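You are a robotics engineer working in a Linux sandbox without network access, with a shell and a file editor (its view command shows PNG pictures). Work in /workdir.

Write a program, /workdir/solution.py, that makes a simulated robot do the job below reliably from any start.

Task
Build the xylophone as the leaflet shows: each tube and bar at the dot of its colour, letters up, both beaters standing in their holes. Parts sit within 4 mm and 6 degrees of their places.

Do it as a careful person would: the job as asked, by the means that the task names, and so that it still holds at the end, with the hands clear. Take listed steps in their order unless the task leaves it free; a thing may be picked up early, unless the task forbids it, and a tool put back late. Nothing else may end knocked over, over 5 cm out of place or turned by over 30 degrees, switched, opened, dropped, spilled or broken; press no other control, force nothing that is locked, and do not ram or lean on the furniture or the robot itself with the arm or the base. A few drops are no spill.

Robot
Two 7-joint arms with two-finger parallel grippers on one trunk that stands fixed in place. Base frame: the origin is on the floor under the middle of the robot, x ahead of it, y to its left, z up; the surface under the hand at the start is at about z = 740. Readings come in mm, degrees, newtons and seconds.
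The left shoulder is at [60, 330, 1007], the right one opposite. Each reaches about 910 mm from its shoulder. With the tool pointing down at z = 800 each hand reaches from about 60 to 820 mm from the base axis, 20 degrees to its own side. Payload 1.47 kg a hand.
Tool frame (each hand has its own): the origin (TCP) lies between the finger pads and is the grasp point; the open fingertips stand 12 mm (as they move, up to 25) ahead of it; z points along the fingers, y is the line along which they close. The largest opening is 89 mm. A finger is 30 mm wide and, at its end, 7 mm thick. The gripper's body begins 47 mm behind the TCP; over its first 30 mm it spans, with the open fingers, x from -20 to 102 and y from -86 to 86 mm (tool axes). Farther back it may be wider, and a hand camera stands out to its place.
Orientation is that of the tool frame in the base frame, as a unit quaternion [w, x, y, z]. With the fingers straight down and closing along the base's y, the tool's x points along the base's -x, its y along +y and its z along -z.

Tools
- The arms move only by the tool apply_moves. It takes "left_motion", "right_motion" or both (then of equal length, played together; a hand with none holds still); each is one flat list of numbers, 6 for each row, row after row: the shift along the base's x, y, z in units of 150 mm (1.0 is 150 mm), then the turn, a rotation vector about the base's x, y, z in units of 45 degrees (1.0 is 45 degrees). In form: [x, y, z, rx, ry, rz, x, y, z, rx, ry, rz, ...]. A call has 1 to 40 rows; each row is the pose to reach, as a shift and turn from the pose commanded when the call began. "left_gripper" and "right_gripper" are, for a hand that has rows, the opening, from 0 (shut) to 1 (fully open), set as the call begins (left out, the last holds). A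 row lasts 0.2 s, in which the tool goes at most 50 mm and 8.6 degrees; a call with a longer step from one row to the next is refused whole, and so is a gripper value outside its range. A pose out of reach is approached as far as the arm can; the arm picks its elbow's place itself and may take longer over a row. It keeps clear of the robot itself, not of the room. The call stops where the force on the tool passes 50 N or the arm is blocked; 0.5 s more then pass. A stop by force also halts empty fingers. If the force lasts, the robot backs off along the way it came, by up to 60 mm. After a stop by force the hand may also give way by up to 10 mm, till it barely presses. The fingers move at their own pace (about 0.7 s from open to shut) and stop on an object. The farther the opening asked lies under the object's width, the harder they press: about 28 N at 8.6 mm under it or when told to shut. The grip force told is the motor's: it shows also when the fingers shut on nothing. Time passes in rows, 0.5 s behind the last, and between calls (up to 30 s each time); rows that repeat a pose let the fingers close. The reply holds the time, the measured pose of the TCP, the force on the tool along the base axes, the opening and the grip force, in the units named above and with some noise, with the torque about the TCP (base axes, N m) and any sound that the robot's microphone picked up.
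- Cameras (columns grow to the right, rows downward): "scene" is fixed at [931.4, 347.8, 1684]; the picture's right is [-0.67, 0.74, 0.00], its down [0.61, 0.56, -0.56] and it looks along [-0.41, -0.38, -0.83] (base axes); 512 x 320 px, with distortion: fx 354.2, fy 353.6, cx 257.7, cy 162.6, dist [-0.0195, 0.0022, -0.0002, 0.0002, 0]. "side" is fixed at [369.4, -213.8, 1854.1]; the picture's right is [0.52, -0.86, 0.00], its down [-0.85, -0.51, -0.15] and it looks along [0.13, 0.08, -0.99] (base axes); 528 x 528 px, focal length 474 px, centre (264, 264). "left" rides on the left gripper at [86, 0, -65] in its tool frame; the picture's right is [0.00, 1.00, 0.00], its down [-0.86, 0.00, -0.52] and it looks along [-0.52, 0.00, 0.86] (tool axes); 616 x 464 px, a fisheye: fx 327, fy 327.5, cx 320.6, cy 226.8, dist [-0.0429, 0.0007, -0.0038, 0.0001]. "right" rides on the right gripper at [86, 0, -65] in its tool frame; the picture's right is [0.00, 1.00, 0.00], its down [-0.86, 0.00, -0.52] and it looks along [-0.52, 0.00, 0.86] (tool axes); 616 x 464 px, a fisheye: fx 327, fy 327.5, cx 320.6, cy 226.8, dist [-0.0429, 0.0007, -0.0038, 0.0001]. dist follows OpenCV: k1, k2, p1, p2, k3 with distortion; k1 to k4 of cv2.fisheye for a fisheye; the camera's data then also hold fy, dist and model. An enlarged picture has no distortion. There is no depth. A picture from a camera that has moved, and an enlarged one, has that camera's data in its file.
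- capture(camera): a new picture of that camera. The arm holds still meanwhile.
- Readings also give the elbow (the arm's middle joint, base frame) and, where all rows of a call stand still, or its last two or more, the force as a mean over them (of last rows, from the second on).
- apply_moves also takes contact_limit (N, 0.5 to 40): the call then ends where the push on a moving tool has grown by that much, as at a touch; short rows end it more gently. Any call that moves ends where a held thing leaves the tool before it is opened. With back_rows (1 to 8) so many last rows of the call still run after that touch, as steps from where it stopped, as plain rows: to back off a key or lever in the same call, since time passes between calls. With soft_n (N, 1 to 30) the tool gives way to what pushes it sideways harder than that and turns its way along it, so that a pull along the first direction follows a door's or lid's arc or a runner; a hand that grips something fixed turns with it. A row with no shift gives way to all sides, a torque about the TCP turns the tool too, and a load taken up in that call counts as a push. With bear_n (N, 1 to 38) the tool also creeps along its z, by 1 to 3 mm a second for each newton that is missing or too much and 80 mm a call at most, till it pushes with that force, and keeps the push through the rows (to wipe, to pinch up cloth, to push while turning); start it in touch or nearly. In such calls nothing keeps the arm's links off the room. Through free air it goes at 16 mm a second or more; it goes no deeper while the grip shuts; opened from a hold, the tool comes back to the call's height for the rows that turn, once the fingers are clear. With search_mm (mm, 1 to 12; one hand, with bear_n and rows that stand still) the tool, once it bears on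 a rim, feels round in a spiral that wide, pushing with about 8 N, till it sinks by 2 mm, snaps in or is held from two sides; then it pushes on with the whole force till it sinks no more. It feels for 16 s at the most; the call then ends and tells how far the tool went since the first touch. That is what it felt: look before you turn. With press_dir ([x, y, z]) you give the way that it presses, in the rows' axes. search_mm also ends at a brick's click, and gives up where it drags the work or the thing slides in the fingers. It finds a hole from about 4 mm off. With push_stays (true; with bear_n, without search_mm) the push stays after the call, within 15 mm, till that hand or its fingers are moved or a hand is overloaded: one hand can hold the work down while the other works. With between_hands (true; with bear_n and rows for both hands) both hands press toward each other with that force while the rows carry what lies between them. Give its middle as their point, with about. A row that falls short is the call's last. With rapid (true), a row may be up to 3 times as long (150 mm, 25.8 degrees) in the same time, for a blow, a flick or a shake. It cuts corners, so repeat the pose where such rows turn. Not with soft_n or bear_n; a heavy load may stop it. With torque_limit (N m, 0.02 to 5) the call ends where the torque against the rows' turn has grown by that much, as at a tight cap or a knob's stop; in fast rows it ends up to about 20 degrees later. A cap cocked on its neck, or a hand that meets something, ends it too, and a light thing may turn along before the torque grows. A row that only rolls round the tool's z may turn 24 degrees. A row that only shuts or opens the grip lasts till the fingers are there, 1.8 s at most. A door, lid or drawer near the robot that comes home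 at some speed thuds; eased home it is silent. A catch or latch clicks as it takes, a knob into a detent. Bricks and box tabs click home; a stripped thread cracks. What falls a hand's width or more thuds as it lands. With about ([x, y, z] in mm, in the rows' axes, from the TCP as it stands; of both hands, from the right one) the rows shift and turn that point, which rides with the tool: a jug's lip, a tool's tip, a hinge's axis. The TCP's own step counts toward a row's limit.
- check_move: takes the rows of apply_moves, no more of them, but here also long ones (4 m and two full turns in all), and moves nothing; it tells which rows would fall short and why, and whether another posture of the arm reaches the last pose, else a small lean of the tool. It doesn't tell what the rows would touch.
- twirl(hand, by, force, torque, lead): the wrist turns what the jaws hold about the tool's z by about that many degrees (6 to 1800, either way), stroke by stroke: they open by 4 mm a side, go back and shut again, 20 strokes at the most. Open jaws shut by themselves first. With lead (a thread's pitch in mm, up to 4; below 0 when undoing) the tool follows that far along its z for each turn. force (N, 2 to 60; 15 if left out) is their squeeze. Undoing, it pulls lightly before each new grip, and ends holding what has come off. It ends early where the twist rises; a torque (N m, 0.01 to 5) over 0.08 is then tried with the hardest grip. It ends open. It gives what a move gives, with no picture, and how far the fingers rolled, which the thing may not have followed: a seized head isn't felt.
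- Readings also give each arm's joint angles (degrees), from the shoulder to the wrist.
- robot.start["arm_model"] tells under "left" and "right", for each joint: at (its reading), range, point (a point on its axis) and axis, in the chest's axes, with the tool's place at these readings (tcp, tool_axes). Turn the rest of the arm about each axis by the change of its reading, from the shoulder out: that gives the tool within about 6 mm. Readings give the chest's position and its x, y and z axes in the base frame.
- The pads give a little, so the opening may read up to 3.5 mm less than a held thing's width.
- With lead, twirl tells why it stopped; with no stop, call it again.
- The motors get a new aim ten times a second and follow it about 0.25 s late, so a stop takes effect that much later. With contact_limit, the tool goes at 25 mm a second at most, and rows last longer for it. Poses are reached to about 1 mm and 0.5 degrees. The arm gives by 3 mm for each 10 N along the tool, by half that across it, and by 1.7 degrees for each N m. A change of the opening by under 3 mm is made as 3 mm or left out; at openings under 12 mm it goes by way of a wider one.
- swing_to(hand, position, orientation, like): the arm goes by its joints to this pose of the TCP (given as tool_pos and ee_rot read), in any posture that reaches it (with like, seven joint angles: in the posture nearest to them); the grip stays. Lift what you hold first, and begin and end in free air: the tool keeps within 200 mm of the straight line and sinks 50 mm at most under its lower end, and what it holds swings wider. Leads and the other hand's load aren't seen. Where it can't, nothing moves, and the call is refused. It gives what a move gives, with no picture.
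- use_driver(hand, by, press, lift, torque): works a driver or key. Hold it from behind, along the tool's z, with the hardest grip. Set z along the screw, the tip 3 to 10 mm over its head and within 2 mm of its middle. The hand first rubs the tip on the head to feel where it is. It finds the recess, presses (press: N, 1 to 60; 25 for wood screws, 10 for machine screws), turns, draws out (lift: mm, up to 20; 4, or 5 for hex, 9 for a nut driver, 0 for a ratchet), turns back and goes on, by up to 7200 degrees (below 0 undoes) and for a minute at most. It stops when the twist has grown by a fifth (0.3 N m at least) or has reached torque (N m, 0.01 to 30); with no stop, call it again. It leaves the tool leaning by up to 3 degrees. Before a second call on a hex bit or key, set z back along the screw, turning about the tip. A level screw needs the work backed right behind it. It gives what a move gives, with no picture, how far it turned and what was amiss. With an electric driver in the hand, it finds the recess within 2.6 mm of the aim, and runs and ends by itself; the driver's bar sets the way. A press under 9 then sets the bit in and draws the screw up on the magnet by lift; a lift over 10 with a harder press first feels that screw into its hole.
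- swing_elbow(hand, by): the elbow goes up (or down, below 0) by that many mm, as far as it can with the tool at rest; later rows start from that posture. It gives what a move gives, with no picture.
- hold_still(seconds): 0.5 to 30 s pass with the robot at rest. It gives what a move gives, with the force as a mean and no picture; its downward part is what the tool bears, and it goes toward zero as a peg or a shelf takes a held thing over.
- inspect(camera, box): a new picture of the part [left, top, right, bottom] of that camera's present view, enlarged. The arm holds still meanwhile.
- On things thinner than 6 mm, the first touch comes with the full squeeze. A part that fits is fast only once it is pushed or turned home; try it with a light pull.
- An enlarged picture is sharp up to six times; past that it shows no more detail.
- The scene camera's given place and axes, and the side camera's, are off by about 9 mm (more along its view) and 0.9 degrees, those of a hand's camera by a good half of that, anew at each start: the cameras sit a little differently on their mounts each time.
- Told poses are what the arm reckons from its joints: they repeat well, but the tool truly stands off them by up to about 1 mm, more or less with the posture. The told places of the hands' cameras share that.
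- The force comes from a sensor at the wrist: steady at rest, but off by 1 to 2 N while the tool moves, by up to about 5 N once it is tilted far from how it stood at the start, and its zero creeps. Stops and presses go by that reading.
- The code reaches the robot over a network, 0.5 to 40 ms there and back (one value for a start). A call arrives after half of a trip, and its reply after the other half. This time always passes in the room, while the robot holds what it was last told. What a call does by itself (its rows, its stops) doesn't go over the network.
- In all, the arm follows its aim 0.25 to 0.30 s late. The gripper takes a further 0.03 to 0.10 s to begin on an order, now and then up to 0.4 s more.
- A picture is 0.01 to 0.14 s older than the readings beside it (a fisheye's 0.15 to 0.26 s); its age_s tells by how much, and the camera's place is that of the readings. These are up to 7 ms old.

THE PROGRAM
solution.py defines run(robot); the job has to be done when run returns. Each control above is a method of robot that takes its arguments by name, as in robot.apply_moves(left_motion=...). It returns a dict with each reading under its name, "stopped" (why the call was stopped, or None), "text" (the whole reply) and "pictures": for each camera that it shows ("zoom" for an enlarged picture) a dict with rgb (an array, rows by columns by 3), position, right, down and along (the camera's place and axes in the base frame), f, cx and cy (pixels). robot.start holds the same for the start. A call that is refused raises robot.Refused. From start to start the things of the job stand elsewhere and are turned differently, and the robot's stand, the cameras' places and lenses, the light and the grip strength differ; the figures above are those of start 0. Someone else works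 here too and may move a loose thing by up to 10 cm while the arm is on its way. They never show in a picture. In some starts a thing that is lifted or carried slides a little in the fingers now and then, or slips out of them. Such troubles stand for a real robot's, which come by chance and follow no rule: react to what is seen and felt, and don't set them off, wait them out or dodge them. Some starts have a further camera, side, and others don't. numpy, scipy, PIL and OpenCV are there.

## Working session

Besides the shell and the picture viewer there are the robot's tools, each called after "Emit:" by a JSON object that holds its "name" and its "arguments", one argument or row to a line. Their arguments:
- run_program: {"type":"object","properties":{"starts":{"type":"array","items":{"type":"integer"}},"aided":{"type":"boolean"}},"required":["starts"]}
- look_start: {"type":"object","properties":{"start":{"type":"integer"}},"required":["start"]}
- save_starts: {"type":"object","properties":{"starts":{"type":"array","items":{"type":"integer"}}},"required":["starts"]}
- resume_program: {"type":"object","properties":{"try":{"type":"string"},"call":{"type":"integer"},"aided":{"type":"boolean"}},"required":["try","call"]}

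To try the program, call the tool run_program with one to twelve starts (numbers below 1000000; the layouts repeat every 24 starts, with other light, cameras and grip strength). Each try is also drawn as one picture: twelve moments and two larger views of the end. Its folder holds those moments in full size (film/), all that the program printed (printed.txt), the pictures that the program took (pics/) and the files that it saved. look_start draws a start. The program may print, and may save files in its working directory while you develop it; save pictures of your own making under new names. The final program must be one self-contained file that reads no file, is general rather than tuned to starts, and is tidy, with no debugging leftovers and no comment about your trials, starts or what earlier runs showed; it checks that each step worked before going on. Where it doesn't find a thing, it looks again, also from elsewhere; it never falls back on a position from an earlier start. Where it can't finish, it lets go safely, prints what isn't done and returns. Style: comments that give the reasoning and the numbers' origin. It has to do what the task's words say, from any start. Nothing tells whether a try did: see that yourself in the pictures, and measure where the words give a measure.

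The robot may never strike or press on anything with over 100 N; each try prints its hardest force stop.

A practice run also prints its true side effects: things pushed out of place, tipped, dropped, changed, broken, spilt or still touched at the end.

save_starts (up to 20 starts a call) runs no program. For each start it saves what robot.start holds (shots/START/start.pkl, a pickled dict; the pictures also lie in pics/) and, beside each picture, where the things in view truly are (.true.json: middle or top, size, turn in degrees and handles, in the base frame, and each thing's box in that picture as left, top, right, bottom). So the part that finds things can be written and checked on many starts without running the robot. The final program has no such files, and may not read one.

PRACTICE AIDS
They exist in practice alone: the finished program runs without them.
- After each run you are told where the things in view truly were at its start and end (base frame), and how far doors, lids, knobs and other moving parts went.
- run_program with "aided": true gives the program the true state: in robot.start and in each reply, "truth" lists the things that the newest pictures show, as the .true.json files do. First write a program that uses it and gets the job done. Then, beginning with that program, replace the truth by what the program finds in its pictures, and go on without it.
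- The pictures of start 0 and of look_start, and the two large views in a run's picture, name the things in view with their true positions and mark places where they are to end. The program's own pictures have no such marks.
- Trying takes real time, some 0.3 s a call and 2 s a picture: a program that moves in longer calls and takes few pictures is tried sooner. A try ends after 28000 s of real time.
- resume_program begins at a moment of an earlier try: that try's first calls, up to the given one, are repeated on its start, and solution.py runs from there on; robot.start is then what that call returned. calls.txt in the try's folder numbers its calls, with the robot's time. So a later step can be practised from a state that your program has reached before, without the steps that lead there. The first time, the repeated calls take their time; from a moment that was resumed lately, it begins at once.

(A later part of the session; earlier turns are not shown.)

```bash
cd /workdir; cat src/c_frame.py; cat src/d_parts.py | head -230
```

```text
# ---------------------------------------------------------------- the frame

# The sizes of the frame and the parts were measured in calibrated pictures of the hand cameras.
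TABLE = 740.0
DECK = TABLE + 98.0


class Frame:
    """Origin: the middle of the deck's top; x runs from the red end to the beaters' block."""

    paint = None
    HALF_LENGTH, HALF_WIDTH = 170.0, 70.0
    SLOT_X = -138.0 + 46.0 * np.arange(6)
    PIN_Y = 53.0 - 2.8 * np.arange(6)           # the rails run through the pins
    RAIL_TOP, FELT, PIN_TOP = 20.0, 2.0, 42.0
    HOLE_RADIUS, DOT_Y = 14.0, -64.5
    SOCKETS = np.array([[147.0, 35.0, 0.0], [147.0, -35.0, 0.0]])
    SOCKET_RADIUS, SOCKET_DEPTH = 4.2, 47.5

    def __init__(self):
        self.T = None
        slope = heading([self.SLOT_X[5] - self.SLOT_X[0], self.PIN_Y[5] - self.PIN_Y[0]])
        self.rails = [pose((-24, s * 46.06, 0)) @ turn(Z, s * slope) for s in (1, -1)]
        self.socket = Shape(lambda eye: arc(0 * Z, self.SOCKET_RADIUS, BRIGHTER, 60), None)

    def rail_solids(self, T):
        return [Solid(T @ rail, (-138, -5, 0), (138, 5, self.RAIL_TOP)) for rail in self.rails]

    def pin_solids(self, T, slots=range(6)):
        return [cylinder(T @ pose((self.SLOT_X[i], s * self.PIN_Y[i], 0)), 2, self.RAIL_TOP,
                         self.PIN_TOP) for i in slots for s in (1, -1)]

    def solids(self, T):
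        body = Solid(T, (-self.HALF_LENGTH, -self.HALF_WIDTH, TABLE - DECK),
                     (self.HALF_LENGTH, self.HALF_WIDTH, 0))
        return [body, *self.rail_solids(T), *self.pin_solids(T)]

    def edges(self, eye):
        a, b = self.HALF_LENGTH, self.HALF_WIDTH
        flat = [line((-a, s * b, 0), (a, s * b, 0), s * Y, ANY) for s in (1, -1)]
        flat += [line((s * a, -b, 0), (s * a, b, 0), s * X, ANY) for s in (1, -1)]
        flat += [arc(X * x, self.HOLE_RADIUS, BRIGHTER, 20) for x in self.SLOT_X]
        flat += [arc((x, self.DOT_Y, 0), 5, ANY, 8) for x in self.SLOT_X]
        flat += [arc(socket, self.SOCKET_RADIUS, BRIGHTER, 16) for socket in self.SOCKETS]
        flat += [line((-155, -58.8, 0), (114, -58.8, 0), Y, BRIGHTER),
                 line((115, -69, 0), (115, -60, 0), X, BRIGHTER, 2)]
        flat = np.vstack(flat)
        edges = [flat[~hidden(eye, flat[:, :3], self.rail_solids(np.eye(4)), 1.2)]]
        for rail in self.rails:
            seen_from = apply(inv(rail), eye)
            for out, a, b, step in ((Y, (-135, 5), (135, 5), 6), (-Y, (-135, -5), (135, -5), 6),
                                    (X, (138, -4), (138, 4), 2), (-X, (-138, -4), (-138, 4), 2)):
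                # On the side that faces the eye, the dark felt ends at its lower edge.
                z = self.RAIL_TOP - self.FELT * ((seen_from - (*a, 0)) @ out > 0)
                edges.append(placed_edges(rail, line((*a, z), (*b, z), out, BRIGHTER, step)))
        return np.vstack(edges)

    def template(self, bars):
        """Wood with dark rails and a dark strip; bars are the slots whose bars lie on it."""
        def bare(points):
            covered = (np.abs(points[:, :1] - self.SLOT_X[list(bars)]) < 20).any(1)
            return points[~covered] + Z * DECK

        wood = bare(np.vstack([grid(np.arange(-160, 115, 23), [-22, 22, 64], [0]),
                               grid([128, 145, 162], [-60, -15, 15, 60], [0])]))
        dark = bare(np.vstack([*(apply(rail, grid(np.arange(-135, 136, 11.5), [0], [self.RAIL_TOP]))
                                 for rail in self.rails),
                               grid(self.SLOT_X[:5] + 23, [self.DOT_Y], [0])]))
        around = bare(np.vstack([grid([-180, 180], [-50, 0, 50], [0]),
                                 grid(np.arange(-150, 160, 50), [-80, 80], [0])]))
        layers = [("wood", wood, 1.0), ("dark", dark, 1.0), ("wood", dark, -0.5),
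                  ("wood", around, -0.3)]
        return layers + [(COLOURS[i], grid([self.SLOT_X[i] - 9, self.SLOT_X[i] + 9], [-60, -25, 25, 60],
                                           [DECK + 34]), 0.2) for i in bars]


class Board:
    """The tubes and beaters come on it. Origin: on the table, between the beaters' holes."""

    paint = "wood"
    FRONT, HALF_WIDTH, THICK = -245.0, 80.0, 15.0
    BLOCK = np.array([25.0, HALF_WIDTH, 45.0])      # holds the beaters, 80 mm apart

    def solids(self, T):
        return [Solid(T, self.BLOCK * [-1, -1, 0], self.BLOCK),
                Solid(T, (self.FRONT, -self.HALF_WIDTH, 0), (0, self.HALF_WIDTH, self.THICK))]

    def edges(self, eye):
        a, b = self.FRONT, self.HALF_WIDTH
        edges = []
        for out, start, end in ((Y, (a, b), (-40, b)), (-Y, (a, -b), (-40, -b)), (-X, (a, -b), (a, b))):
            z = self.THICK * ((eye - (*start, 0)) @ out < 0)        # the outline, of top or wall
            edges.append(line((*start, z), (*end, z), out, PAINT_ENDS))
        return np.vstack(edges)


def calibrate(fits):
    """The camera's mount error and the frame's pose, from fits of the frame seen from all round.

    Returns both, and how far the worst fit is then off, in units of the expected error.
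    """
    def frame_pose(x):
        return pose((x[6], x[7], DECK)) @ turn(Z, x[8])

    def misfits(x):
        mount = nudge(np.eye(4), x[:6])
        gaps = [gap(frame_pose(x), fit.view.told @ mount @ inv(fit.view.T) @ fit.T) for fit in fits]
        return np.ravel(np.divide(gaps, [1, 1, 1.5, 0.3, 0.3, 0.15]))       # mostly the arm's errors

    start = np.r_[np.zeros(6), fits[0].T[:2, 3], heading(fits[0].T[:3, 0])]
    # The mount itself is told to about 5 mm and 0.4 degrees along each axis.
    x = least_squares(lambda x: np.r_[misfits(x), x[:3] / 5, x[3:6] / 0.4], start).x
    return x[:6], frame_pose(x), np.abs(misfits(x)).max()


# ---------------------------------------------------------------- the parts

def ring(radius, z, n=12):
    return arc(Z * z, radius, ANY, n)[:, :3]


def rim(eye, radius, z, face, n):
    """The edge where a cylinder about z meets its end face, which looks up (1) or down (-1)."""
    edges = arc(Z * z, radius, PAINT_ENDS, n)
    to_eye = eye - edges[:, :3]
    wall_seen, face_seen = (to_eye * edges[:, 6:9]).sum(1) > 0, to_eye[:, 2] * face > 0
    edges[wall_seen & face_seen, 9] = ANY
    edges[wall_seen != face_seen, 8] = face
    return edges[wall_seen | face_seen]


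# A way to hold a part: its pose in the tool's frame, the distance of the pads, and a cost.
Grip = namedtuple("Grip", "T span cost")


def pinch(point, attitude, bearing, tilt, depth, span, cost):
    """A grip on that point of a part that lies turned by attitude.

    The pads' lowest corner goes so deep below the point, which stays 8 mm from their side.
    """
    x, a = -np.clip(tilt / 4, -7, 7), np.radians(abs(tilt))
    z = fingertip(span) - (depth - (15 - abs(x)) * np.sin(a)) / np.cos(a)
    return Grip(pose((x, 0, z)) @ inv(tool_axes(bearing, tilt)) @ attitude @ pose(-point), span, cost)


class Part:
    """What tubes, bars and beaters have in common.

    T is the pose last seen, None if unknown; the part's z points up when it is built in. Its
    leads are the points that enter first, and travel is the way from there to its place.
    """

    spins = range(0, 360, 15)       # turns about its z that change nothing
    skews = [0]                     # how askew the hand may come; the closing fingers then turn it
    leanings = [turn(Y, a) for a in (68, 110, 45, 135, 14)]     # how it may lie against things
    floor = TABLE + 3               # between the table and the boards on it
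    lift = 30.0                     # takes it clear of what it stands in
    leeway = [(0, np.eye(4))]       # the leans with which it may go in, and their costs
    play = [3, 1, 3, 0.7, 3, 0.7]   # how it may sit off in the fingers, in the tool's axes
    clearance = 0.75                # to each side, between its leads and the frame
    # From where it enters to where it is first measured, clear of the pins if the frame has moved.
    lookout = Z * 50

    def __init__(self, slot, name, last_seen):
        self.slot, self.name, self.last_seen = slot, name, np.array(last_seen, float)
        self.T, self.seated = None, False
        self.missed = []            # the tool's poses at which it couldn't be taken or put
        self.fumbles = 0            # how often in a row it couldn't be taken
        self.stood = []             # where it has been and couldn't be taken to its place from

    def lose(self, where):
        self.T, self.last_seen = None, where[:2]

    def points(self, T):
        return np.vstack([solid.surface(8) for solid in self.solids(T)])

    def resting(self, attitude, level):
        """Its pose, turned so, with its middle over x = y = 0 and its lowest point on the level."""
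        T = attitude @ pose(-self.middle)
        return raised(T, level - self.points(T)[:, 2].min())

    def rests(self):
        """How it can rest on the table, the way in which it comes first."""
        return [self.resting(attitude, self.floor) for attitude in self.attitudes]

    def odd_rests(self):
        """Where else a fall can leave it: in a hole, on the frame or on other parts, leaning."""
        levels = (DECK, DECK + Frame.RAIL_TOP, DECK + Frame.PIN_TOP, TABLE + 35)
        return [raised(np.eye(4), DECK + self.place[2, 3]),
                *(self.resting(A, level) for level in levels for A in self.attitudes),
                *(self.resting(A, level) for level in (self.floor, DECK) for A in self.leanings)]

    def yaws(self, rest, step):
        return np.arange(0, self.spins[1] if abs(rest[2, 2]) > 0.999 else 360, step)

    def template(self, rest):
        """Its stuff where it shows from above, and none of it round about."""
        on, off = self.outline(rest)
        return [(self.stuff, apply(rest, on), 1.0), (self.stuff, apply(rest, off), -0.7)]

    def in_sight(self, view, T, screens):
        """The share of its edges that the picture can show."""
        return view.sees(apply(T, self.edges(apply(inv(T), view.eye))[:, :3]), screens).mean()

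    def likeness(self, view, T, screens):
        """How much its upper side looks like its stuff. Its walls reflect what lies round it."""
        upper = apply(T, self.outline(T)[0])
        shares = {c: view.share(c, upper, screens) for c in {*COLOURS, self.stuff}}
        return shares.pop(self.stuff) - max(shares.values()) / 2        # in the shade, yellow is half orange

    def right_way(self, view, T, screens):
        """The pose, put right where the shape alone leaves it open."""
        return T

    def judge(self, view, guess, screens):
        """Fits it near the guess. Returns a mark from 0 to 1 and the pose."""
        def stands(T, lean):
            return len(self.spins) > 2 and abs(T[2, 2]) > np.cos(np.radians(lean))

        def plumb_fit(T):
            plumb = pose(T[:3, 3]) @ turn(X, 0 if T[2, 2] > 0 else 180)
            return Fit(view, self, plumb, [10, 10, 3, 0.3, 0.3, 1], 5, screens)

        # A picture hardly tells how a round part leans, but one that stands is nearly always plumb.
        if stands(guess, 4):
            fit = plumb_fit(guess)
        else:
            fit = Fit(view, self, guess, [8] * 6, 5, screens)
            if 0.3 < fit.support < 0.9:
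                fit = max(fit, Fit(view, self, fit.T, [8] * 6, 5, screens), key=lambda f: f.support)
            if stands(fit.T, 16) and (plumb := plumb_fit(fit.T)).support > fit.support - 0.15:
                fit = plumb
        mark = (fit.support * ramp(self.likeness(view, fit.T, screens), 0, 0.25)
                * ramp(self.in_sight(view, fit.T, screens), 0.2, 0.6))
        # Where it was seen before, clear edges are enough: glare or the fingers may hide the paint.
        if guess is self.T and fit.support > 0.82 and fit.count > 40 and norm(gap(guess, fit.T)[:3]) < 6:
            mark = fit.support
        # The distance is what a picture tells worst, and nothing lies below the table's top.
        sight = view.eye - apply(fit.T, self.middle)
        sunk = max(0, TABLE - self.points(fit.T)[:, 2].min())
        return (mark * ramp(sunk, 30, 12),
                self.right_way(view, pose(sight * sunk / sight[2]) @ fit.T, screens))

    def shake(self, view, mark, T, screens):
        """A fit may settle in a wrong attitude; so it is begun anew from all round, while that helps."""
        while 0.2 < mark < 0.88:
            away = unit(apply(T, self.middle) - view.eye)
            turns = [np.eye(4), *(turn(axis, a) for axis in (X, Y) for a in (13, -13, 27, -27))]
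            guesses = [pose(away * d) @ T @ pose(self.middle) @ A @ pose(-self.middle)
                       for A in turns for d in (8, -6)]
            best = max((self.judge(view, guess, screens) for guess in guesses), key=lambda s: s[0])
            if best[0] < mark + 0.05:
                break
            mark, T = best
        return mark, T

    def sightings(self, view, rest, centre, radius, screens):
        """Marks and poses of what looks most like it, resting that way near the centre."""
        yaws = self.yaws(rest, 15 if rest[2, 2] > 0.9 and len(self.spins) > 2 else 6)
        spots = scan(view, self.template(rest), centre, radius, yaws, 2.5, 5, screens[:1])
        return [self.judge(view, pose((x, y, 0)) @ turn(Z, yaw) @ rest, screens)
                for score, x, y, yaw in spots if score > 0.2]

    def sits(self, view, place, screens):
        """Whether it is seen in its place, and its pose.

        Level and so low, it can only be in its hole or on its pins, whose play is under 2 mm.
        """
        fit = Fit(view, self, place, [4, 4, 4, 3, 3, 3], 6, screens)
        T = self.right_way(view, fit.T, screens)
        off = gap(place, T)
        return fit.support > 0.65 and norm(off[:2]) < 8 and abs(off[2]) < 4.5 and norm(off[3:]) < 4.5, T


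class Tube(Part):
    """Origin: the middle of its open top. It hangs in its hole by the collar."""

    LENGTHS = (86.0, 77.0, 68.0, 57.0, 51.0, 43.0)
    COLLAR, COLLAR_HEIGHT, BODY, BORE = 16.5, 13.5, 13.25, 11.4     # radii, but for the height
    BOTTOM = 2.0

    def __init__(self, slot):
        super().__init__(slot, f"{COLOURS[slot]} tube", (560, 250))
        self.length = self.LENGTHS[slot]
        self.paint = self.stuff = COLOURS[slot]
        self.middle = -Z * self.length / 2
        self.place = pose((Frame.SLOT_X[slot], 0, self.COLLAR_HEIGHT))
        self.travel = self.length - self.COLLAR_HEIGHT
        self.leads = np.array([[0, 0, -self.length]])
        lying = turn(Y, 90 + np.degrees((self.BODY - self.COLLAR) / self.travel))
        self.attitudes = [np.eye(4), lying, turn(X, 180)]
        # Costs and attitudes in which it may be set down for a new grip, which comes from +x.
        self.stands = [(0, np.eye(4)), (10, lying)]

    def solids(self, T):
        return [cylinder(T, self.COLLAR, -self.COLLAR_HEIGHT, 0),
                cylinder(T, self.BODY, -self.length, -self.COLLAR_HEIGHT)]

    def edges(self, eye):
        floor = arc(Z * (self.BOTTOM - self.length), self.BORE, STARK, 36)
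        mouth = eye + (floor[:, :3] - eye) * eye[2] / (eye[2] - floor[:, 2:3])
        floor = floor[(norm(mouth, axis=1) < self.BORE - 1.2) & (eye[2] > 0)]
        edges = [rim(eye, self.COLLAR, 0, 1, 48), flanks(eye, self.COLLAR, -self.COLLAR_HEIGHT, 0, PAINT_ENDS)]
        if eye[2] > 0.15 * norm(eye):
            edges.append(arc(0 * Z, self.BORE, BRIGHTER, 36))
        # Where the floor shows through the mouth, it tells best how the tube leans: the outer
        # wall is then seen at a graze, and mirrors what lies behind it.
        if len(floor) < 8:
            edges += [rim(eye, self.BODY, -self.length, -1, 48),
                      flanks(eye, self.BODY, -self.length, -self.COLLAR_HEIGHT, PAINT_ENDS, 2.5)]
        edges = np.vstack(edges)
        behind = hidden(eye, edges[:, :3] + edges[:, 6:9] * 0.5, self.solids(np.eye(4)), -0.1)
        return np.vstack([edges[~behind], floor])

    def outline(self, rest):
        if rest[2, 2] > 0.85:
            return ring(14, 0), np.vstack([ring(21, 0), ring(5, 0, 4)])
        if rest[2, 2] < -0.85:
            return np.vstack([ring(9, -self.length), ring(14, -7)]), ring(22, -self.length)
        z, up = np.linspace(-self.length + 4, -4, 6), turn(Z, heading(rest[2]))
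        return (apply(up, np.vstack([grid([10], [-8, 0, 8], z), grid([8], [-13, 13], [-4, -9])])),
                apply(up, np.vstack([grid([0], [-21, 21], z), grid([0], [-17, 17], z[:2]),
                                     grid([0], [-8, 0, 8], [7, -self.length - 7])])))

    def grips(self):
        collar, span = -Z * self.COLLAR_HEIGHT / 2, 2 * self.COLLAR
        # Standing, by the collar at the pads' ends, so that the fingers clear the rails.
        # Next to a wall it goes off the pads' middle, so that they don't stand out beyond it.
        grips = [Grip(pose((x, 0, z + x * np.tan(np.radians(tilt)))) @ inv(tool_axes(0, tilt)), span,
                      cost + abs(x) / 2) for x in (0, 5, -5) for tilt, z, cost in
                 ((33, 14, 0), (41, 14, 0.3), (24, 13, 0.6), (48, 15, 1), (10, 12, 1.5), (31, 20, 3),
                  (0, 14, 3), (-7, 14, 3.5), (-15, 14, 4))]
        grips += [pinch(collar, turn(Y, 90), bearing, tilt, depth, span, cost + (11 - depth) / 2)
                  for bearing, tilt, cost in LYING for depth in (11, 7)]
        # Upended, by its foot; or end to end, where it lies along a wall.
        grips += [pinch(Z * (6 - self.length), turn(X, 180), 0, tilt, 11, 2 * self.BODY, 5)
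                  for tilt in (55, 65, -33)]
        return grips + [pinch(self.middle, turn(Y, 90), bearing, 15, 9, self.length, 7)
                        for bearing in (90, -90) if self.length < OPEN - 8]


# Bearings, tilts and costs of grips on a round part that lies with its top toward +x. Standing
# it up is a quarter turn: the hand leans to one side first, as far as the camera's bracket lets
```

```bash
cd /workdir; sed -n 231,440p src/d_parts.py
```

```text
# it, and ends leaning to the other. The last four only serve to turn it round on the table.
LYING = ((0, -35, 2), (0, -29, 2.3), (0, -20, 3.5), (180, 55, 3), (180, 63, 3.3),
         (0, 31, 4), (180, 31, 4), (0, 5, 4.5), (180, 5, 4.5))


class Bar(Part):
    """Origin: the middle of the face with the letter; y runs along the bar."""

    LENGTHS = (190.0, 179.0, 169.0, 155.0, 147.0, 134.0)
    WIDTH, THICK, HOLE = 32.0, 14.0, 3.6
    spins = (0, 180)
    skews = (0, 15, -15, 25, -25, 35, -35)      # so the hand's tilt gains reach across the bar
    attitudes = [np.eye(4), turn(Y, 24), turn(Y, 90)]
    leanings = [turn(X, pitch) @ turn(Y, roll) for pitch, roll in
                ((18, 0), (0, 55), (38, 0), (15, 30), (15, -30), (60, 0), (25, 90))]
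    # Flat; rolled or steep, to topple on its back when let go; or letter down, to be turned round.
    stands = [(0, np.eye(4)), (8, turn(Y, 45)), (8, turn(Y, -45)),
              *((pitch / 4, turn(X, pitch)) for pitch in (52, 62, 72)), (25, turn(Z, 90) @ turn(Y, 180))]
    floor = TABLE + 8               # the rack's rails are 13 mm high
    travel = Frame.PIN_TOP - Frame.RAIL_TOP
    leeway = [(0, np.eye(4)), (3, turn(Y, 7)), (3, turn(Y, -7))]
    play = [3, 1.5, 3, 4, 4, 4]
    clearance = 1.6

    def __init__(self, slot):
        super().__init__(slot, f"{COLOURS[slot]} bar", (620, -300))
        self.length = self.LENGTHS[slot]
        self.paint = self.stuff = COLOURS[slot]
        self.place = pose((Frame.SLOT_X[slot], 0, Frame.RAIL_TOP + self.THICK))
        self.leads = grid([0], Frame.PIN_Y[slot] * np.array([1, -1]), [-self.THICK])
        self.middle = -Z * self.THICK / 2
        self.half = np.array([self.WIDTH, self.length, self.THICK]) / 2
        self.lookout = Z * self.length / 2      # clear of the pins even if it has swung down

    def solids(self, T):
        return [Solid(T, self.middle - self.half, self.middle + self.half)]

    def edges(self, eye):
        faces = [s * axis for axis in (X, Y, Z) for s in (1, -1)]
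        # How wide each face looks, in mm. The far edge of a mere sliver can't be told apart.
        shown = [(unit(eye - self.middle - n * self.half) @ n) * (self.WIDTH if n[2] else self.THICK)
                 for n in faces]
        edges = []
        for (a, wide_a), (b, wide_b) in itertools.combinations(zip(faces, shown), 2):
            if a @ b == 0 and max(wide_a, wide_b) > 4:
                corner, along = self.middle + (a + b) * self.half, np.cross(a, b) * self.half
                if min(wide_a, wide_b) > 0:
                    outward, look = (b if wide_a > wide_b else a), ANY
                else:
                    outward, look = a + b, PAINT_ENDS
                edges.append(line(corner - along * 0.95, corner + along * 0.95, outward, look,
                                  4 if along[1] else 2.5))
        for z, wide in ((0, shown[4]), (-self.THICK, shown[5])):
            if wide > 8:
                edges += [arc((0, y, z), self.HOLE, BRIGHTER, 14) for y in self.leads[:, 1]]
        return np.vstack(edges)

    def outline(self, rest):
        y = np.array([-0.46, -0.36, -0.17, 0.17, 0.36, 0.46]) * self.length
        ends = np.array([-1, 1]) * (self.length / 2 + 8)
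        if abs(rest[2, 2]) > 0.5 * abs(rest[2, 0]):
            z = [0 if rest[2, 2] > 0 else -self.THICK]
            return grid([-11, 11], y, z), np.vstack([grid([-24, 24], y, z), grid([-10, 0, 10], ends, z)])
        x = [np.sign(rest[2, 0]) * self.WIDTH / 2]
        return grid(x, y, [-4, -10]), np.vstack([grid(x, y, [8, -22]), grid(x, ends, [-4, -7, -10])])

    def right_way(self, view, T, screens):
        """Its shape is the same either way up; only the white letter tells."""
        over = T @ pose(2 * self.middle) @ turn(Y, 180)
        facing, other = (T, over) if apply(inv(T), view.eye)[2] > self.middle[2] else (over, T)
        patch = apply(facing, grid(np.arange(-8, 9), np.arange(-7, 8), [0]))
        if angle(view.eye - facing[:3, 3], facing[:3, 2]) > 62 or not view.sees(patch, screens).all():
            return T
        pale = np.sqrt(view.sample("rgb", view.project(patch).reshape(17, 15, 2))).min(2)
        # Thin pale strokes: a letter gives 0.11 and more, plain paint 0.06 at most.
        strokes = np.percentile(cv2.morphologyEx(pale, cv2.MORPH_TOPHAT, np.ones((7, 7))), 90)
        if strokes > 0.08:
            return facing
        return other if strokes < 0.05 and np.median(pale) < 0.85 else T     # unless glare hides it

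    def grip(self, side, along, tilt, lean, depth, cost):
        """Across the bar, from the side that a turn about its length brings up, and tilted along
        it. At no lean the fingers' lowest corner goes so deep below that side."""
        top = turn(Y, side)
        height, width = np.abs(top[:3, 2]) @ self.half, 2 * np.abs(top[:3, 0]) @ self.half
        sine, cosine = np.sin(np.radians(tilt)), np.cos(np.radians(tilt))
        hand = (pose(self.middle + Y * along) @ top @ turn(Z, 90) @ turn(X, lean)
                @ pose((-14 * sine, 0, height - depth + 15 * sine + fingertip(width) * cosine))
                @ tool_axes(0, tilt))
        bite = depth - width / 2 * np.sin(np.radians(abs(lean)))       # of the higher finger
        cost += (abs(tilt - 31) / 30 + abs(lean) / 6 + abs(along) / 40
                 + 3 * ramp(bite, 14, 2) + 20 * ramp(bite, 5, 2) ** 2)
        return Grip(inv(hand), 2 * np.abs(hand[:3, 1]) @ self.half, cost)

    def grips(self):
        # A lean gains reach or suits a bar that lies rolled; the pads then pinch two opposite
        # edges, and friction holds them. One that lies letter down is taken steeply by an end.
        end, product = self.length / 2 - 20, itertools.product
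        ways = [*product([0], (0, -25, 25), (31, 44, 54, 16, 0), (0, 6, -6, 11, -11, 16, -16, 20, -20),
                         (14, 11, 8), [0]),
                *product([0], (0, -25, 25), (31, 50), (19, -19, 27, -27, 35, -35), (19, 16), [1]),
                *product([0], (end, -end), (31, 50, 5), (0, 14, -14), (11, 8), [1]),
                *product([90, -90], (0, end, -end), (31, 50, 5), (0, 20, -20), [13], [4]),
                *product([180], [-end], (64, 56, 48), [0], [11], [1]),
                *product([180], (0, end, -end), (31, 50, 5), (0, 14, -14), [11], [3])]
        return [self.grip(*way) for way in ways]


class Beater(Part):
    """Origin: the middle of its ball."""

    BALL, SHAFT, length = 11.8, 3.5, 173.0          # two radii, and from the origin to the tip
    attitudes = [np.eye(4), turn(Y, 87.2)]
    stands = [((87 - lean) / 2, turn(Y, lean)) for lean in (87.2, 72, 57)]
    travel = Frame.SOCKET_DEPTH
    lift = 50.0
    middle = 0 * Z
    paint, stuff = "wood", "dark"

    def __init__(self, slot):
        super().__init__(slot, f"beater {slot + 1}", (690, 280))
        socket = Frame.SOCKETS[slot]
        self.place = pose(socket + Z * (self.length - self.travel))
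        self.leads = np.array([[0, 0, -self.length]])
        # Its tip hardly shows against the deck, but well against the purple bar, beside the letter.
        self.lookout = np.array([Frame.SLOT_X[5], socket[1] * 0.6, 54]) - socket
        self.ball, self.shaft = Shape(self.ball_edges, None), Shape(self.shaft_edges, None)
        self.tip = Shape(self.tip_edges, self.paint)

    def solids(self, T):
        return [cylinder(T, self.BALL, -8, 8), cylinder(T, 9, -self.BALL, self.BALL),
                cylinder(T, self.SHAFT, -self.length, -self.BALL)]

    def ball_edges(self, eye):
        seen = min(self.BALL / norm(eye), 0.9)
        circle = arc(Z * self.BALL * seen, self.BALL * np.sqrt(1 - seen ** 2), BRIGHTER, 40)
        return placed_edges(turn(Z, heading(eye)) @ turn(Y, angle(Z, eye)), circle)

    def shaft_edges(self, eye, top=-BALL):
        edges = flanks(eye, self.SHAFT, -self.length, top, ANY, 6)
        return edges[norm(np.cross(unit(edges[:, :3] - eye), eye), axis=1) > 1.1 * self.BALL]

    def tip_edges(self, eye):
        end = arc(-Z * self.length, self.SHAFT, PAINT_ENDS, 30, heading(eye), 150)
        end[:, 8] = -1
        lower = self.shaft_edges(eye, -130)
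        return np.vstack([end, lower]) if len(lower) else lower        # or the ball hides it

    def edges(self, eye):
        return np.vstack([self.ball_edges(eye), self.shaft_edges(eye)])

    def outline(self, rest):
        level = pose(axes=rest[:3, :3].T)
        return apply(level, np.vstack([ring(9, 0), ring(4, 0, 4)])), apply(level, ring(17, 0))

    def judge(self, view, guess, screens):
        # It can only stand in a hole, which keeps it plumb and hides its end.
        if guess[2, 2] > 0.8:
            guess = guess if guess[2, 2] > 0.999 else pose(guess[:3, 3])
            screens = [*screens, cylinder(guess, 20, -self.length - 10, self.travel - self.length)]
        mark, T = super().judge(view, guess, screens)
        ball = Fit(view, self.ball, T, [1] * 6, 1, screens)     # any two lines could pass for the shaft
        # On the table, its shadow makes the ball look larger, and so up to 12 mm higher, than it is.
        if abs(T[2, 2]) < 0.25 and T[2, 3] < TABLE + 26:
            sight = (T[:3, 3] - view.eye) / (T[2, 3] - view.eye[2])
            lying = turn(Z, heading(T[:3, 2])) @ self.attitudes[1]
            guess = pose(T[:3, 3] + sight * (TABLE + self.BALL - T[2, 3])) @ lying
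            T = Fit(view, self, guess, [4, 4, 0.3, 0.3, 0.3, 4], 3, screens).T
        return mark * ramp(ball.support * ball.count, 8, 20), T

    def sightings(self, view, rest, centre, radius, screens):
        """First the ball, then the direction in which a strip of wood leads away from it."""
        sightings = []
        for score, x, y, _ in scan(view, self.template(rest), centre, radius, [0], 2.5, 5, screens[:1]):
            ball = Fit(view, self.ball, pose((x, y, 0)) @ rest, [10] * 6, 5, screens)
            if score < 0.2 or ball.support < 0.6:
                continue
            start = raised(rest, ball.T[2, 3] - rest[2, 3])
            shaft, beside = (apply(start, grid([0], y, np.arange(-20, -self.length, -12)))
                             for y in ([0], [-10, 10]))
            layers = [("wood", shaft, 1), ("wood", beside, -0.5), ("uneven", shaft, 0.5),
                      ("uneven", beside, -0.5)]
            x, y = ball.T[:2, 3]
            ways = scan(view, layers, (x, y), 0, np.arange(0, 360, 1.5), 2, 3) if rest[2, 2] < 0.99 else [[0]]
            sightings += [self.judge(view, pose((x, y, 0)) @ turn(Z, way[-1]) @ start, screens) for way in ways]
        return sightings

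    def sits(self, view, place, screens):
        """It can't stand there but in its hole, whose play lets the ball stray by 5 mm."""
        ball = Fit(view, self.ball, place, [6, 6, 3, 1, 1, 1], 7, screens)
        off = gap(place, ball.T)
        return ball.support > 0.6 and norm(off[:2]) < 9 and abs(off[2]) < 5, ball.T

    def grips(self):
        # By the ball. Held upright at tilts of 36 to 58 degrees, it would hide its tip.
        span = 2 * self.BALL
        grips = [Grip(pose(Z * 12) @ inv(tool_axes(0, tilt)), span, cost)
                 for tilt, cost in ((15, 0), (24, 0.3), (31, 1.5))]
        # Lying, also by the shaft; far down it only to turn it round, as the ball blocks the view.
        for down, depth, width, extra, ways in (
                (0, 9, span, 0, LYING[1:]), (0, 6, span, 1.5, LYING[1:]), (0, 3, span, 6, LYING[1:]),
                (45, 7, 7, 2, LYING[1:]), (45, 2.5, 7, 5, LYING[1:]),
                (90, 5, 7, 4, LYING[5:]), (90, 2, 7, 7, LYING[5:]), (125, 3.5, 7, 7, LYING[5:])):
            grips += [pinch(-Z * down, turn(Y, 90), bearing, tilt, depth, width, cost + extra)
                      for bearing, tilt, cost in ways]
        return grips
```

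```bash
cd /workdir; cat src/e_arm.py src/f_plan.py
```

```text
# ---------------------------------------------------------------- the hand

CAMERA = np.array([86.0, 0.0, -65.0])       # in the tool's frame
SIGHT = np.array([-0.517, 0.0, 0.856])
OPEN = 89.0


def fingertip(width):
    """How far the tips stand ahead of the TCP: they swing on 55 mm links, from 12 to 25 mm."""
    return np.sqrt(55.0 ** 2 - (width / 2 - 9) ** 2) - 30.0


def finger_solids(T, width):
    """Pad, backing plate, knuckle and outer link of both fingers, as seen from the side."""
    tip, inner = fingertip(width), width / 2
    solids = []
    for s in (1, -1):
        solids += [Solid(T, (-15, s * inner, tip - 38), (15, s * (inner + 7), tip)),
                   Solid(T, (-12, s * (inner + 7), tip - 40), (12, s * (inner + 13), tip - 7)),
                   Solid(T, (-18, s * (inner + 2), -47), (18, s * (inner + 20), tip - 38)),
                   Solid(T, (-14, s * (inner + 20), -75), (14, s * (inner + 43), tip - 50))]
    return solids


def body_solids(T):
    """The gripper's body, the camera on its bracket and the wrist."""
    return [Solid(T, (-22, -52, -77), (22, 52, -47)), Solid(T, (-46, -56, -160), (40, 56, -77)),
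            Solid(T, (40, -25, -110), (104, 25, -47)), cylinder(T, 55, -300, -160)]


def tool_axes(azimuth, tilt, lean=0.0):
    """Fingers down, camera on the azimuth's side; the fingers then tilted toward that side
    (at 31 degrees the camera looks straight down) and leaned across it."""
    return turn(Z, azimuth) @ turn(X, lean) @ turn(Y, -tilt) @ turn(X, 180)


@functools.lru_cache(None)
def hand_points(width):
    """Points all over the hand, in the tool's frame; closest on the fingers' ends."""
    fingers = finger_solids(np.eye(4), width)
    return np.vstack([*(solid.surface(step) for solid, step in zip(fingers, (4, 4, 9, 12) * 2)),
                      *(solid.surface(22) for solid in body_solids(np.eye(4)))])


def azimuth(T):
    return wrap(heading(T[:3, 1]) + 90)


def backed(T, distance):
    """The tool drawn upward along its pads, so that they don't brush what lies between them."""
    return pose(unit(Z - T[:3, 1] * T[2, 1]) * distance) @ T


class Setback(Exception):
    """A step didn't work out."""


class Lost(Setback):
    """A part is nowhere to be seen."""


class Arm:
    """One arm with its gripper and camera."""

    # From the arm model: the last joint lies 247 mm behind the TCP and 76 mm beside the wrist;
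    # upper arm and forearm measure 298 and 351 mm, and their sum is the longest stretch.
    HAND, OFFSET, UPPER, FORE = 247.0, 76.0, 298.0, 351.0
    LONGEST = UPPER + FORE - 9

    def __init__(self, robot, readings, side):
        self.robot, self.readings, self.side = robot, readings, side
        chest = pose(readings["chest position"], np.transpose(readings["chest axes"]))
        self.shoulder = apply(chest, readings["arm_model"][side]["point"][0])
        self.sign = np.sign(self.shoulder[1])
        self.home = pose((430, self.sign * 450, TABLE + 360)) @ tool_axes(0, 25)
        self.mount, self.white = np.zeros(6), None

    @property
    def tool(self):
        w, *xyz = self.readings[f"{self.side}_ee_rot"]
        return pose(self.readings[f"{self.side}_tool_pos"], Rotation.from_quat([*xyz, w]).as_matrix())

    @property
    def width(self):
        return self.readings[f"{self.side}_width"]

    @property
    def holds(self):
        """Whether shut fingers have something between them; a beater's shaft is the thinnest."""
        return self.width > 2.5

    def wrist(self, T):
        """Where the wrist is for that pose of the tool, counted from the shoulder."""
        axis = T[:3, 2]
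        last = T[:3, 3] - self.HAND * axis - self.shoulder
        return last - self.OFFSET * unit(last - axis * (last @ axis))

    def twist(self, T):
        """About the last joint's angle, which ends at 175 degrees each way."""
        return wrap(azimuth(T) - heading(T[:3, 3] - self.HAND * T[:3, 2] - self.shoulder))

    def forearm(self, T):
        """The wrist's place and the direction from it to the elbow, which is taken to be up;
        then the angles by which the hand is bent down and aside from the forearm's own axis."""
        wrist = self.wrist(T)
        stretch, out = norm(wrist), unit(wrist)
        cosine = min(1.0, (self.FORE ** 2 + stretch ** 2 - self.UPPER ** 2) / (2 * self.FORE * stretch))
        back = unit(Z - out * out[2]) * np.sqrt(1 - cosine ** 2) - out * cosine
        # That axis points 13 degrees lower than the line from the elbow.
        across = unit(np.cross(wrist, Z))
        under = np.cross(across, back) * np.cos(np.radians(13)) + back * np.sin(np.radians(13))
        return self.shoulder + wrist, back, *np.degrees(np.arcsin([under, across] @ T[:3, 2]))

    def strain(self, T):
        """0 for a pose that the arm takes easily, more near its limits, infinite beyond them."""
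        if T[2, 2] > -0.2:
            return np.inf
        wrist, _, down, aside = self.forearm(T)
        stretch, twist = norm(wrist - self.shoulder), abs(self.twist(T))
        if not 190 < stretch < self.LONGEST or twist > 150:
            return np.inf
        # With the hand in line with the forearm or above it, the wrist flips and loses reach.
        bend = np.hypot(down, aside) if down > 0 else abs(aside) + down / 2
        return (2 * ramp(stretch, 590, self.LONGEST) ** 2 + ramp(twist, 20, 150)
                + 8 * ramp(bend, 38, 5) ** 2)

    def flips(self, A, B):
        """Whether the hand passes above the forearm's line on its way from A to B."""
        (down_a, aside_a), (down_b, aside_b) = (self.forearm(T)[2:] for T in (A, B))
        return aside_a * aside_b < 0 and down_a + down_b < 30

    def room(self, poses, width, solids):
        """The least distance, up to 30, of the hand at these poses and of the arm from the solids."""
        T = poses[0]
        wrist, back, down, aside = self.forearm(T)
        wrists = [wrist]
        if down < 10 - abs(aside) / 4:      # flipped, it hangs below the last joint
            wrists.append(T[:3, 3] - self.HAND * T[:3, 2] - self.OFFSET * unit(Z - T[:3, 2] * T[2, 2]))
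        hand = np.vstack([apply(P, hand_points(round(width))) for P in poses])
        # The forearm is 55 mm in radius, and the wrist's housing stands out by 80.
        return min(clearance(hand, solids, 30), clearance(wrist + np.outer([70, 140], back), solids) - 55,
                   clearance(np.array(wrists), solids, 112) - 82)

    def within_reach(self, T):
        """T, drawn toward the shoulder as far as it takes."""
        for _ in range(60):
            if norm(self.wrist(T)) < self.LONGEST:
                break
            T = pose(5 * unit((self.shoulder - T[:3, 3]) * [1, 1, 0])) @ T
        return T

    def viewpoint(self, target, bearing, tilt, distance):
        """The tool's pose that aims the camera at the target; bearing 0 is from the shoulder."""
        axes = tool_axes(heading(target - self.shoulder) + bearing, tilt)
        return self.within_reach(pose(target - apply(axes, CAMERA + SIGHT * distance)) @ axes)

    def between(self, A, B, step):
        """Rows of poses from A to B. The tool's axis takes the shortest way, and the roll about
        it the way that stays within the last joint's range."""
        shift = B[:3, 3] - A[:3, 3]
        swing = unit(np.cross(A[:3, 2], B[:3, 2])) * angle(A[:3, 2], B[:3, 2])
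        expected = self.twist(A) - self.twist(B)
        roll = expected + wrap(heading((inv(turn(swing, 1) @ A) @ B)[:2, 0]) - expected)
        n = int(max(norm(shift) / step, np.hypot(norm(swing), roll) / min(7.5, step / 2))) + 1
        return [nudge(A, np.r_[shift, swing] * t) @ turn(Z, roll * t) for t in np.arange(1, n + 1) / n]

    def call(self, name, **arguments):
        try:
            reply = getattr(self.robot, name)(**arguments)
        except self.robot.Refused as refusal:
            raise Setback(f"the robot refused: {refusal}") from refusal
        self.readings.update(reply)
        return reply["stopped"] and reply["stopped"].split(";")[0]

    def play(self, start, path, opening=None, **options):
        rows = [gap(start, T) / [150, 150, 150, 45, 45, 45] for T in path]
        if opening is not None:
            options[f"{self.side}_gripper"] = min(1.0, float(opening) / OPEN)
        return self.call("apply_moves", **{f"{self.side}_motion": np.ravel(rows).tolist()}, **options)

    def move(self, *waypoints, step=40.0, **options):
        """Goes straight from pose to pose. Returns why it was stopped, or None."""
        path = [self.tool]
        for goal in waypoints:
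            if norm(gap(path[-1], goal)) > 0.01 or len(path) == 1:
                path += self.between(path[-1], goal, step)
        path.append(path[-1])       # the arm and its pictures lag by a row
        for i in range(0, len(path) - 1, 22):       # 22 rows stay below half a turn
            stopped = self.play(path[i], path[i + 1:i + 23], **options)
            if stopped:
                return stopped
        return None

    def set_fingers(self, opening):
        """Three rows leave the fingers time for a late start."""
        self.play(self.tool, [self.tool] * 3, opening)

    def swing(self, T):
        """Goes by the joints into the posture with the elbow up and the wrist bent down."""
        x, y, z, w = Rotation.from_matrix(T[:3, :3]).as_quat().tolist()
        like = [-self.sign * heading(self.wrist(T)), 0, 0, 100, 0, 90, self.sign * self.twist(T)]
        try:
            return self.call("swing_to", hand=self.side, position=T[:3, 3].tolist(),
                             orientation=[w, x, y, z], like=[float(joint) for joint in like])
        except Setback:
            return self.move(T)

    def look(self):
        picture = self.robot.capture(camera=self.side)["pictures"][self.side]
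        if self.white is None:
            self.white = white_of(picture["rgb"])
        own = finger_solids(self.tool, self.width) + body_solids(self.tool)[:1]
        return View(picture, self.mount, self.white, own)

    def enlarge(self, view, point):
        """What lies round the point in the view just taken, 3.3 times as large."""
        half, size = 92, np.array(view.rgb.shape[1::-1])
        middle = np.clip(view.project(point), half, size - half).astype(int)
        reply = self.robot.inspect(camera=self.side, box=np.r_[middle - half, middle + half].tolist())
        return View(reply["pictures"]["zoom"], self.mount, self.white, view.screens)


# ---------------------------------------------------------------- choosing a grip

HOVER = 60.0        # above the grip: the fingers are clear and the camera is close
SLACKEN = 6.0       # the fingers open by this much to let go; bars lie only 14 mm apart
# Where parts may be left: 50 mm inside the table's near and right edges, and before the leaflet.
ROOM = Solid(np.eye(4), (495, -320, 0), (820, 500, 2000))
HANDY = 700.0       # beyond this x, the hands reach only some of the grips

# The tool's pose at the part and the fingers' opening on the way there. Then either a grip (with
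# the puts on the table, if it can't go to its place directly) or the shift by which it is dragged.
Plan = namedtuple("Plan", "cost arm tool opening grip stands drag", defaults=(None, None, None))
# The part's pose when it is down, and how far above that it may be, or is to be, let go.
Put = namedtuple("Put", "cost goal drop")


def cheapest(options, examine, bound=np.inf):
    """Examines (least possible cost, option) pairs in turn till none can beat the best."""
    best = None
    for least, option in sorted(options, key=lambda pair: pair[0]):
        if least >= bound:
            break
        result = examine(least, option, bound)
        if result and result.cost < bound:
            best, bound = result, result.cost
    return best


def effort(arm, start, T, lift):
    """The arm's strain at T and above it. Turning costs a little, so that a choice is kept."""
    strain = arm.strain(T)
    if strain == np.inf:
        return strain
    return max(strain, arm.strain(raised(T, lift))) + norm(gap(start, T)[3:]) / 150


def reluctance(part, T):
    """What has failed once would likely fail again."""
    return 7 * sum(norm(gap(T, missed)) < 20 for missed in part.missed)


def best_pick(arm, part, grip, solids, bound):
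    def examine(cost, option, _):
        T, wider = option
        if arm.room([T], grip.span, solids) < 0.5:
            return None
        if wider and clearance(part.points(raised(T @ grip.T, 5)), solids) < 3:
            return None
        for margin in (16, 8):
            opening = min(grip.span + wider + margin, OPEN)
            free = arm.room([backed(T, d) for d in (0, 18, 40, 80)], opening, solids)
            if free > 1.5:
                cost += 2 * ramp(free, 6, 1.5) + ramp(margin, 16, 8) + reluctance(part, T)
                return Plan(cost, arm, T, opening, grip)
        return None

    options = []
    for spin, skew in itertools.product(part.spins, [s for s in part.skews if abs(s) / 6 < bound]):
        T = part.T @ turn(Z, spin) @ inv(grip.T)
        if skew:
            pivot = pose(apply(T, (-8 * np.sign(T[2, 0]), 0, 18)))      # where the pads meet it
            T = pivot @ turn(Z, skew) @ inv(pivot) @ T
        options.append((abs(skew) / 6 + effort(arm, arm.tool, T, part.lift), (T, 0.75 * abs(skew))))
    return cheapest(options, examine, bound)


def best_put(arm, start, part, grip, puts, solids, bound=np.inf):
    """The best of the puts, spun as suits the arm and let go as low as the hand has room for."""
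    def examine(cost, put, _):
        for drop in np.arange(0, put.drop + 0.1, 2):
            T = raised(put.goal, drop) @ inv(grip.T)
            if all(arm.room([backed(T, d)], grip.span + SLACKEN, solids) > 1.5 for d in (0, 12, 30, 60)):
                cost += drop / 5 + 4 * arm.flips(start, T) + reluctance(part, put.goal @ inv(grip.T))
                return Put(cost, put.goal, drop)
        return None

    options = []
    for spin in part.spins:
        spun = turn(Z, spin)
        hand = spun @ inv(grip.T)
        options += [(put.cost + effort(arm, start, put.goal @ hand, part.travel + 10),
                     put._replace(goal=put.goal @ spun)) for put in puts if put.cost < bound]
    return cheapest(options, examine, bound)


def best_drag(arm, part, solids):
    """A way to draw the part into the open, with the shut fingers' tips pressed on its top."""
    points = part.points(part.T)
    middle = points.mean(0)
    axis = np.linalg.svd(points - middle, full_matrices=False)[2][0]
    along, extent = heading(axis), (points - middle) @ axis
    # What it rests on is not in its way.
    beside = [s for s in solids if s.high[2] > points[:, 2].min() + 6]

    def gaps(shift):
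        return clearance((points + shift)[:, None], beside, 50)

    def examine(cost, option, _):
        T, shift = option
        if arm.strain(pose(shift) @ T) < np.inf and arm.room([pose(shift * t) @ T for t in (0.3, 0.6, 1)], 0, solids) > 2:
            return Plan(cost, arm, T, 14, drag=shift)
        return None

    shifts = []
    for yaw, distance in itertools.product(along + np.arange(0, 360, 22.5), (20, 48, 90)):
        shift = turn(Z, yaw)[:3, 0] * distance
        if all(gaps(shift * t).min() > min(0, gaps(0).min()) - 2 for t in np.linspace(0.2, 1, 5)):
            outlying = max(0, ROOM.distance(middle + shift) + 20, (middle + shift)[0] - HANDY - 40)
            again = sum(norm(middle + shift - spot) < 30 for spot in part.stood)
            shifts.append(((50 - gaps(shift).mean()) / 2 + outlying / 5 + distance / 20 + 10 * again, shift))
    options = []
    for yaw, tilt, lean in itertools.product(along + np.arange(0, 360, 30), (0, 31, 50, -20), (0, 22, -22, 40, -40)):
        axes = tool_axes(yaw, tilt, lean)
        hand = apply(axes, hand_points(0))
        tip = hand[hand[:, 2] < hand[:, 2].min() + 1].mean(0)
        for extra, at in zip((2, 0, 2), np.linspace(extent.min() + 12, extent.max() - 12, 3)):
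            T = pose(np.r_[(middle + at * axis)[:2], points[np.abs(extent - at) < 8, 2].max()] - tip) @ axes
            least = extra + abs(tilt) / 60 + abs(lean) / 20 + effort(arm, arm.tool, T, HOVER)
            if least < np.inf and arm.room([T], 0, solids) > 2 and arm.room([backed(T, HOVER)], 14, solids) > 2:
                options += [(least + reluctance(part, T) + cost, (T, shift)) for cost, shift in shifts]
    return cheapest(options, examine)
```

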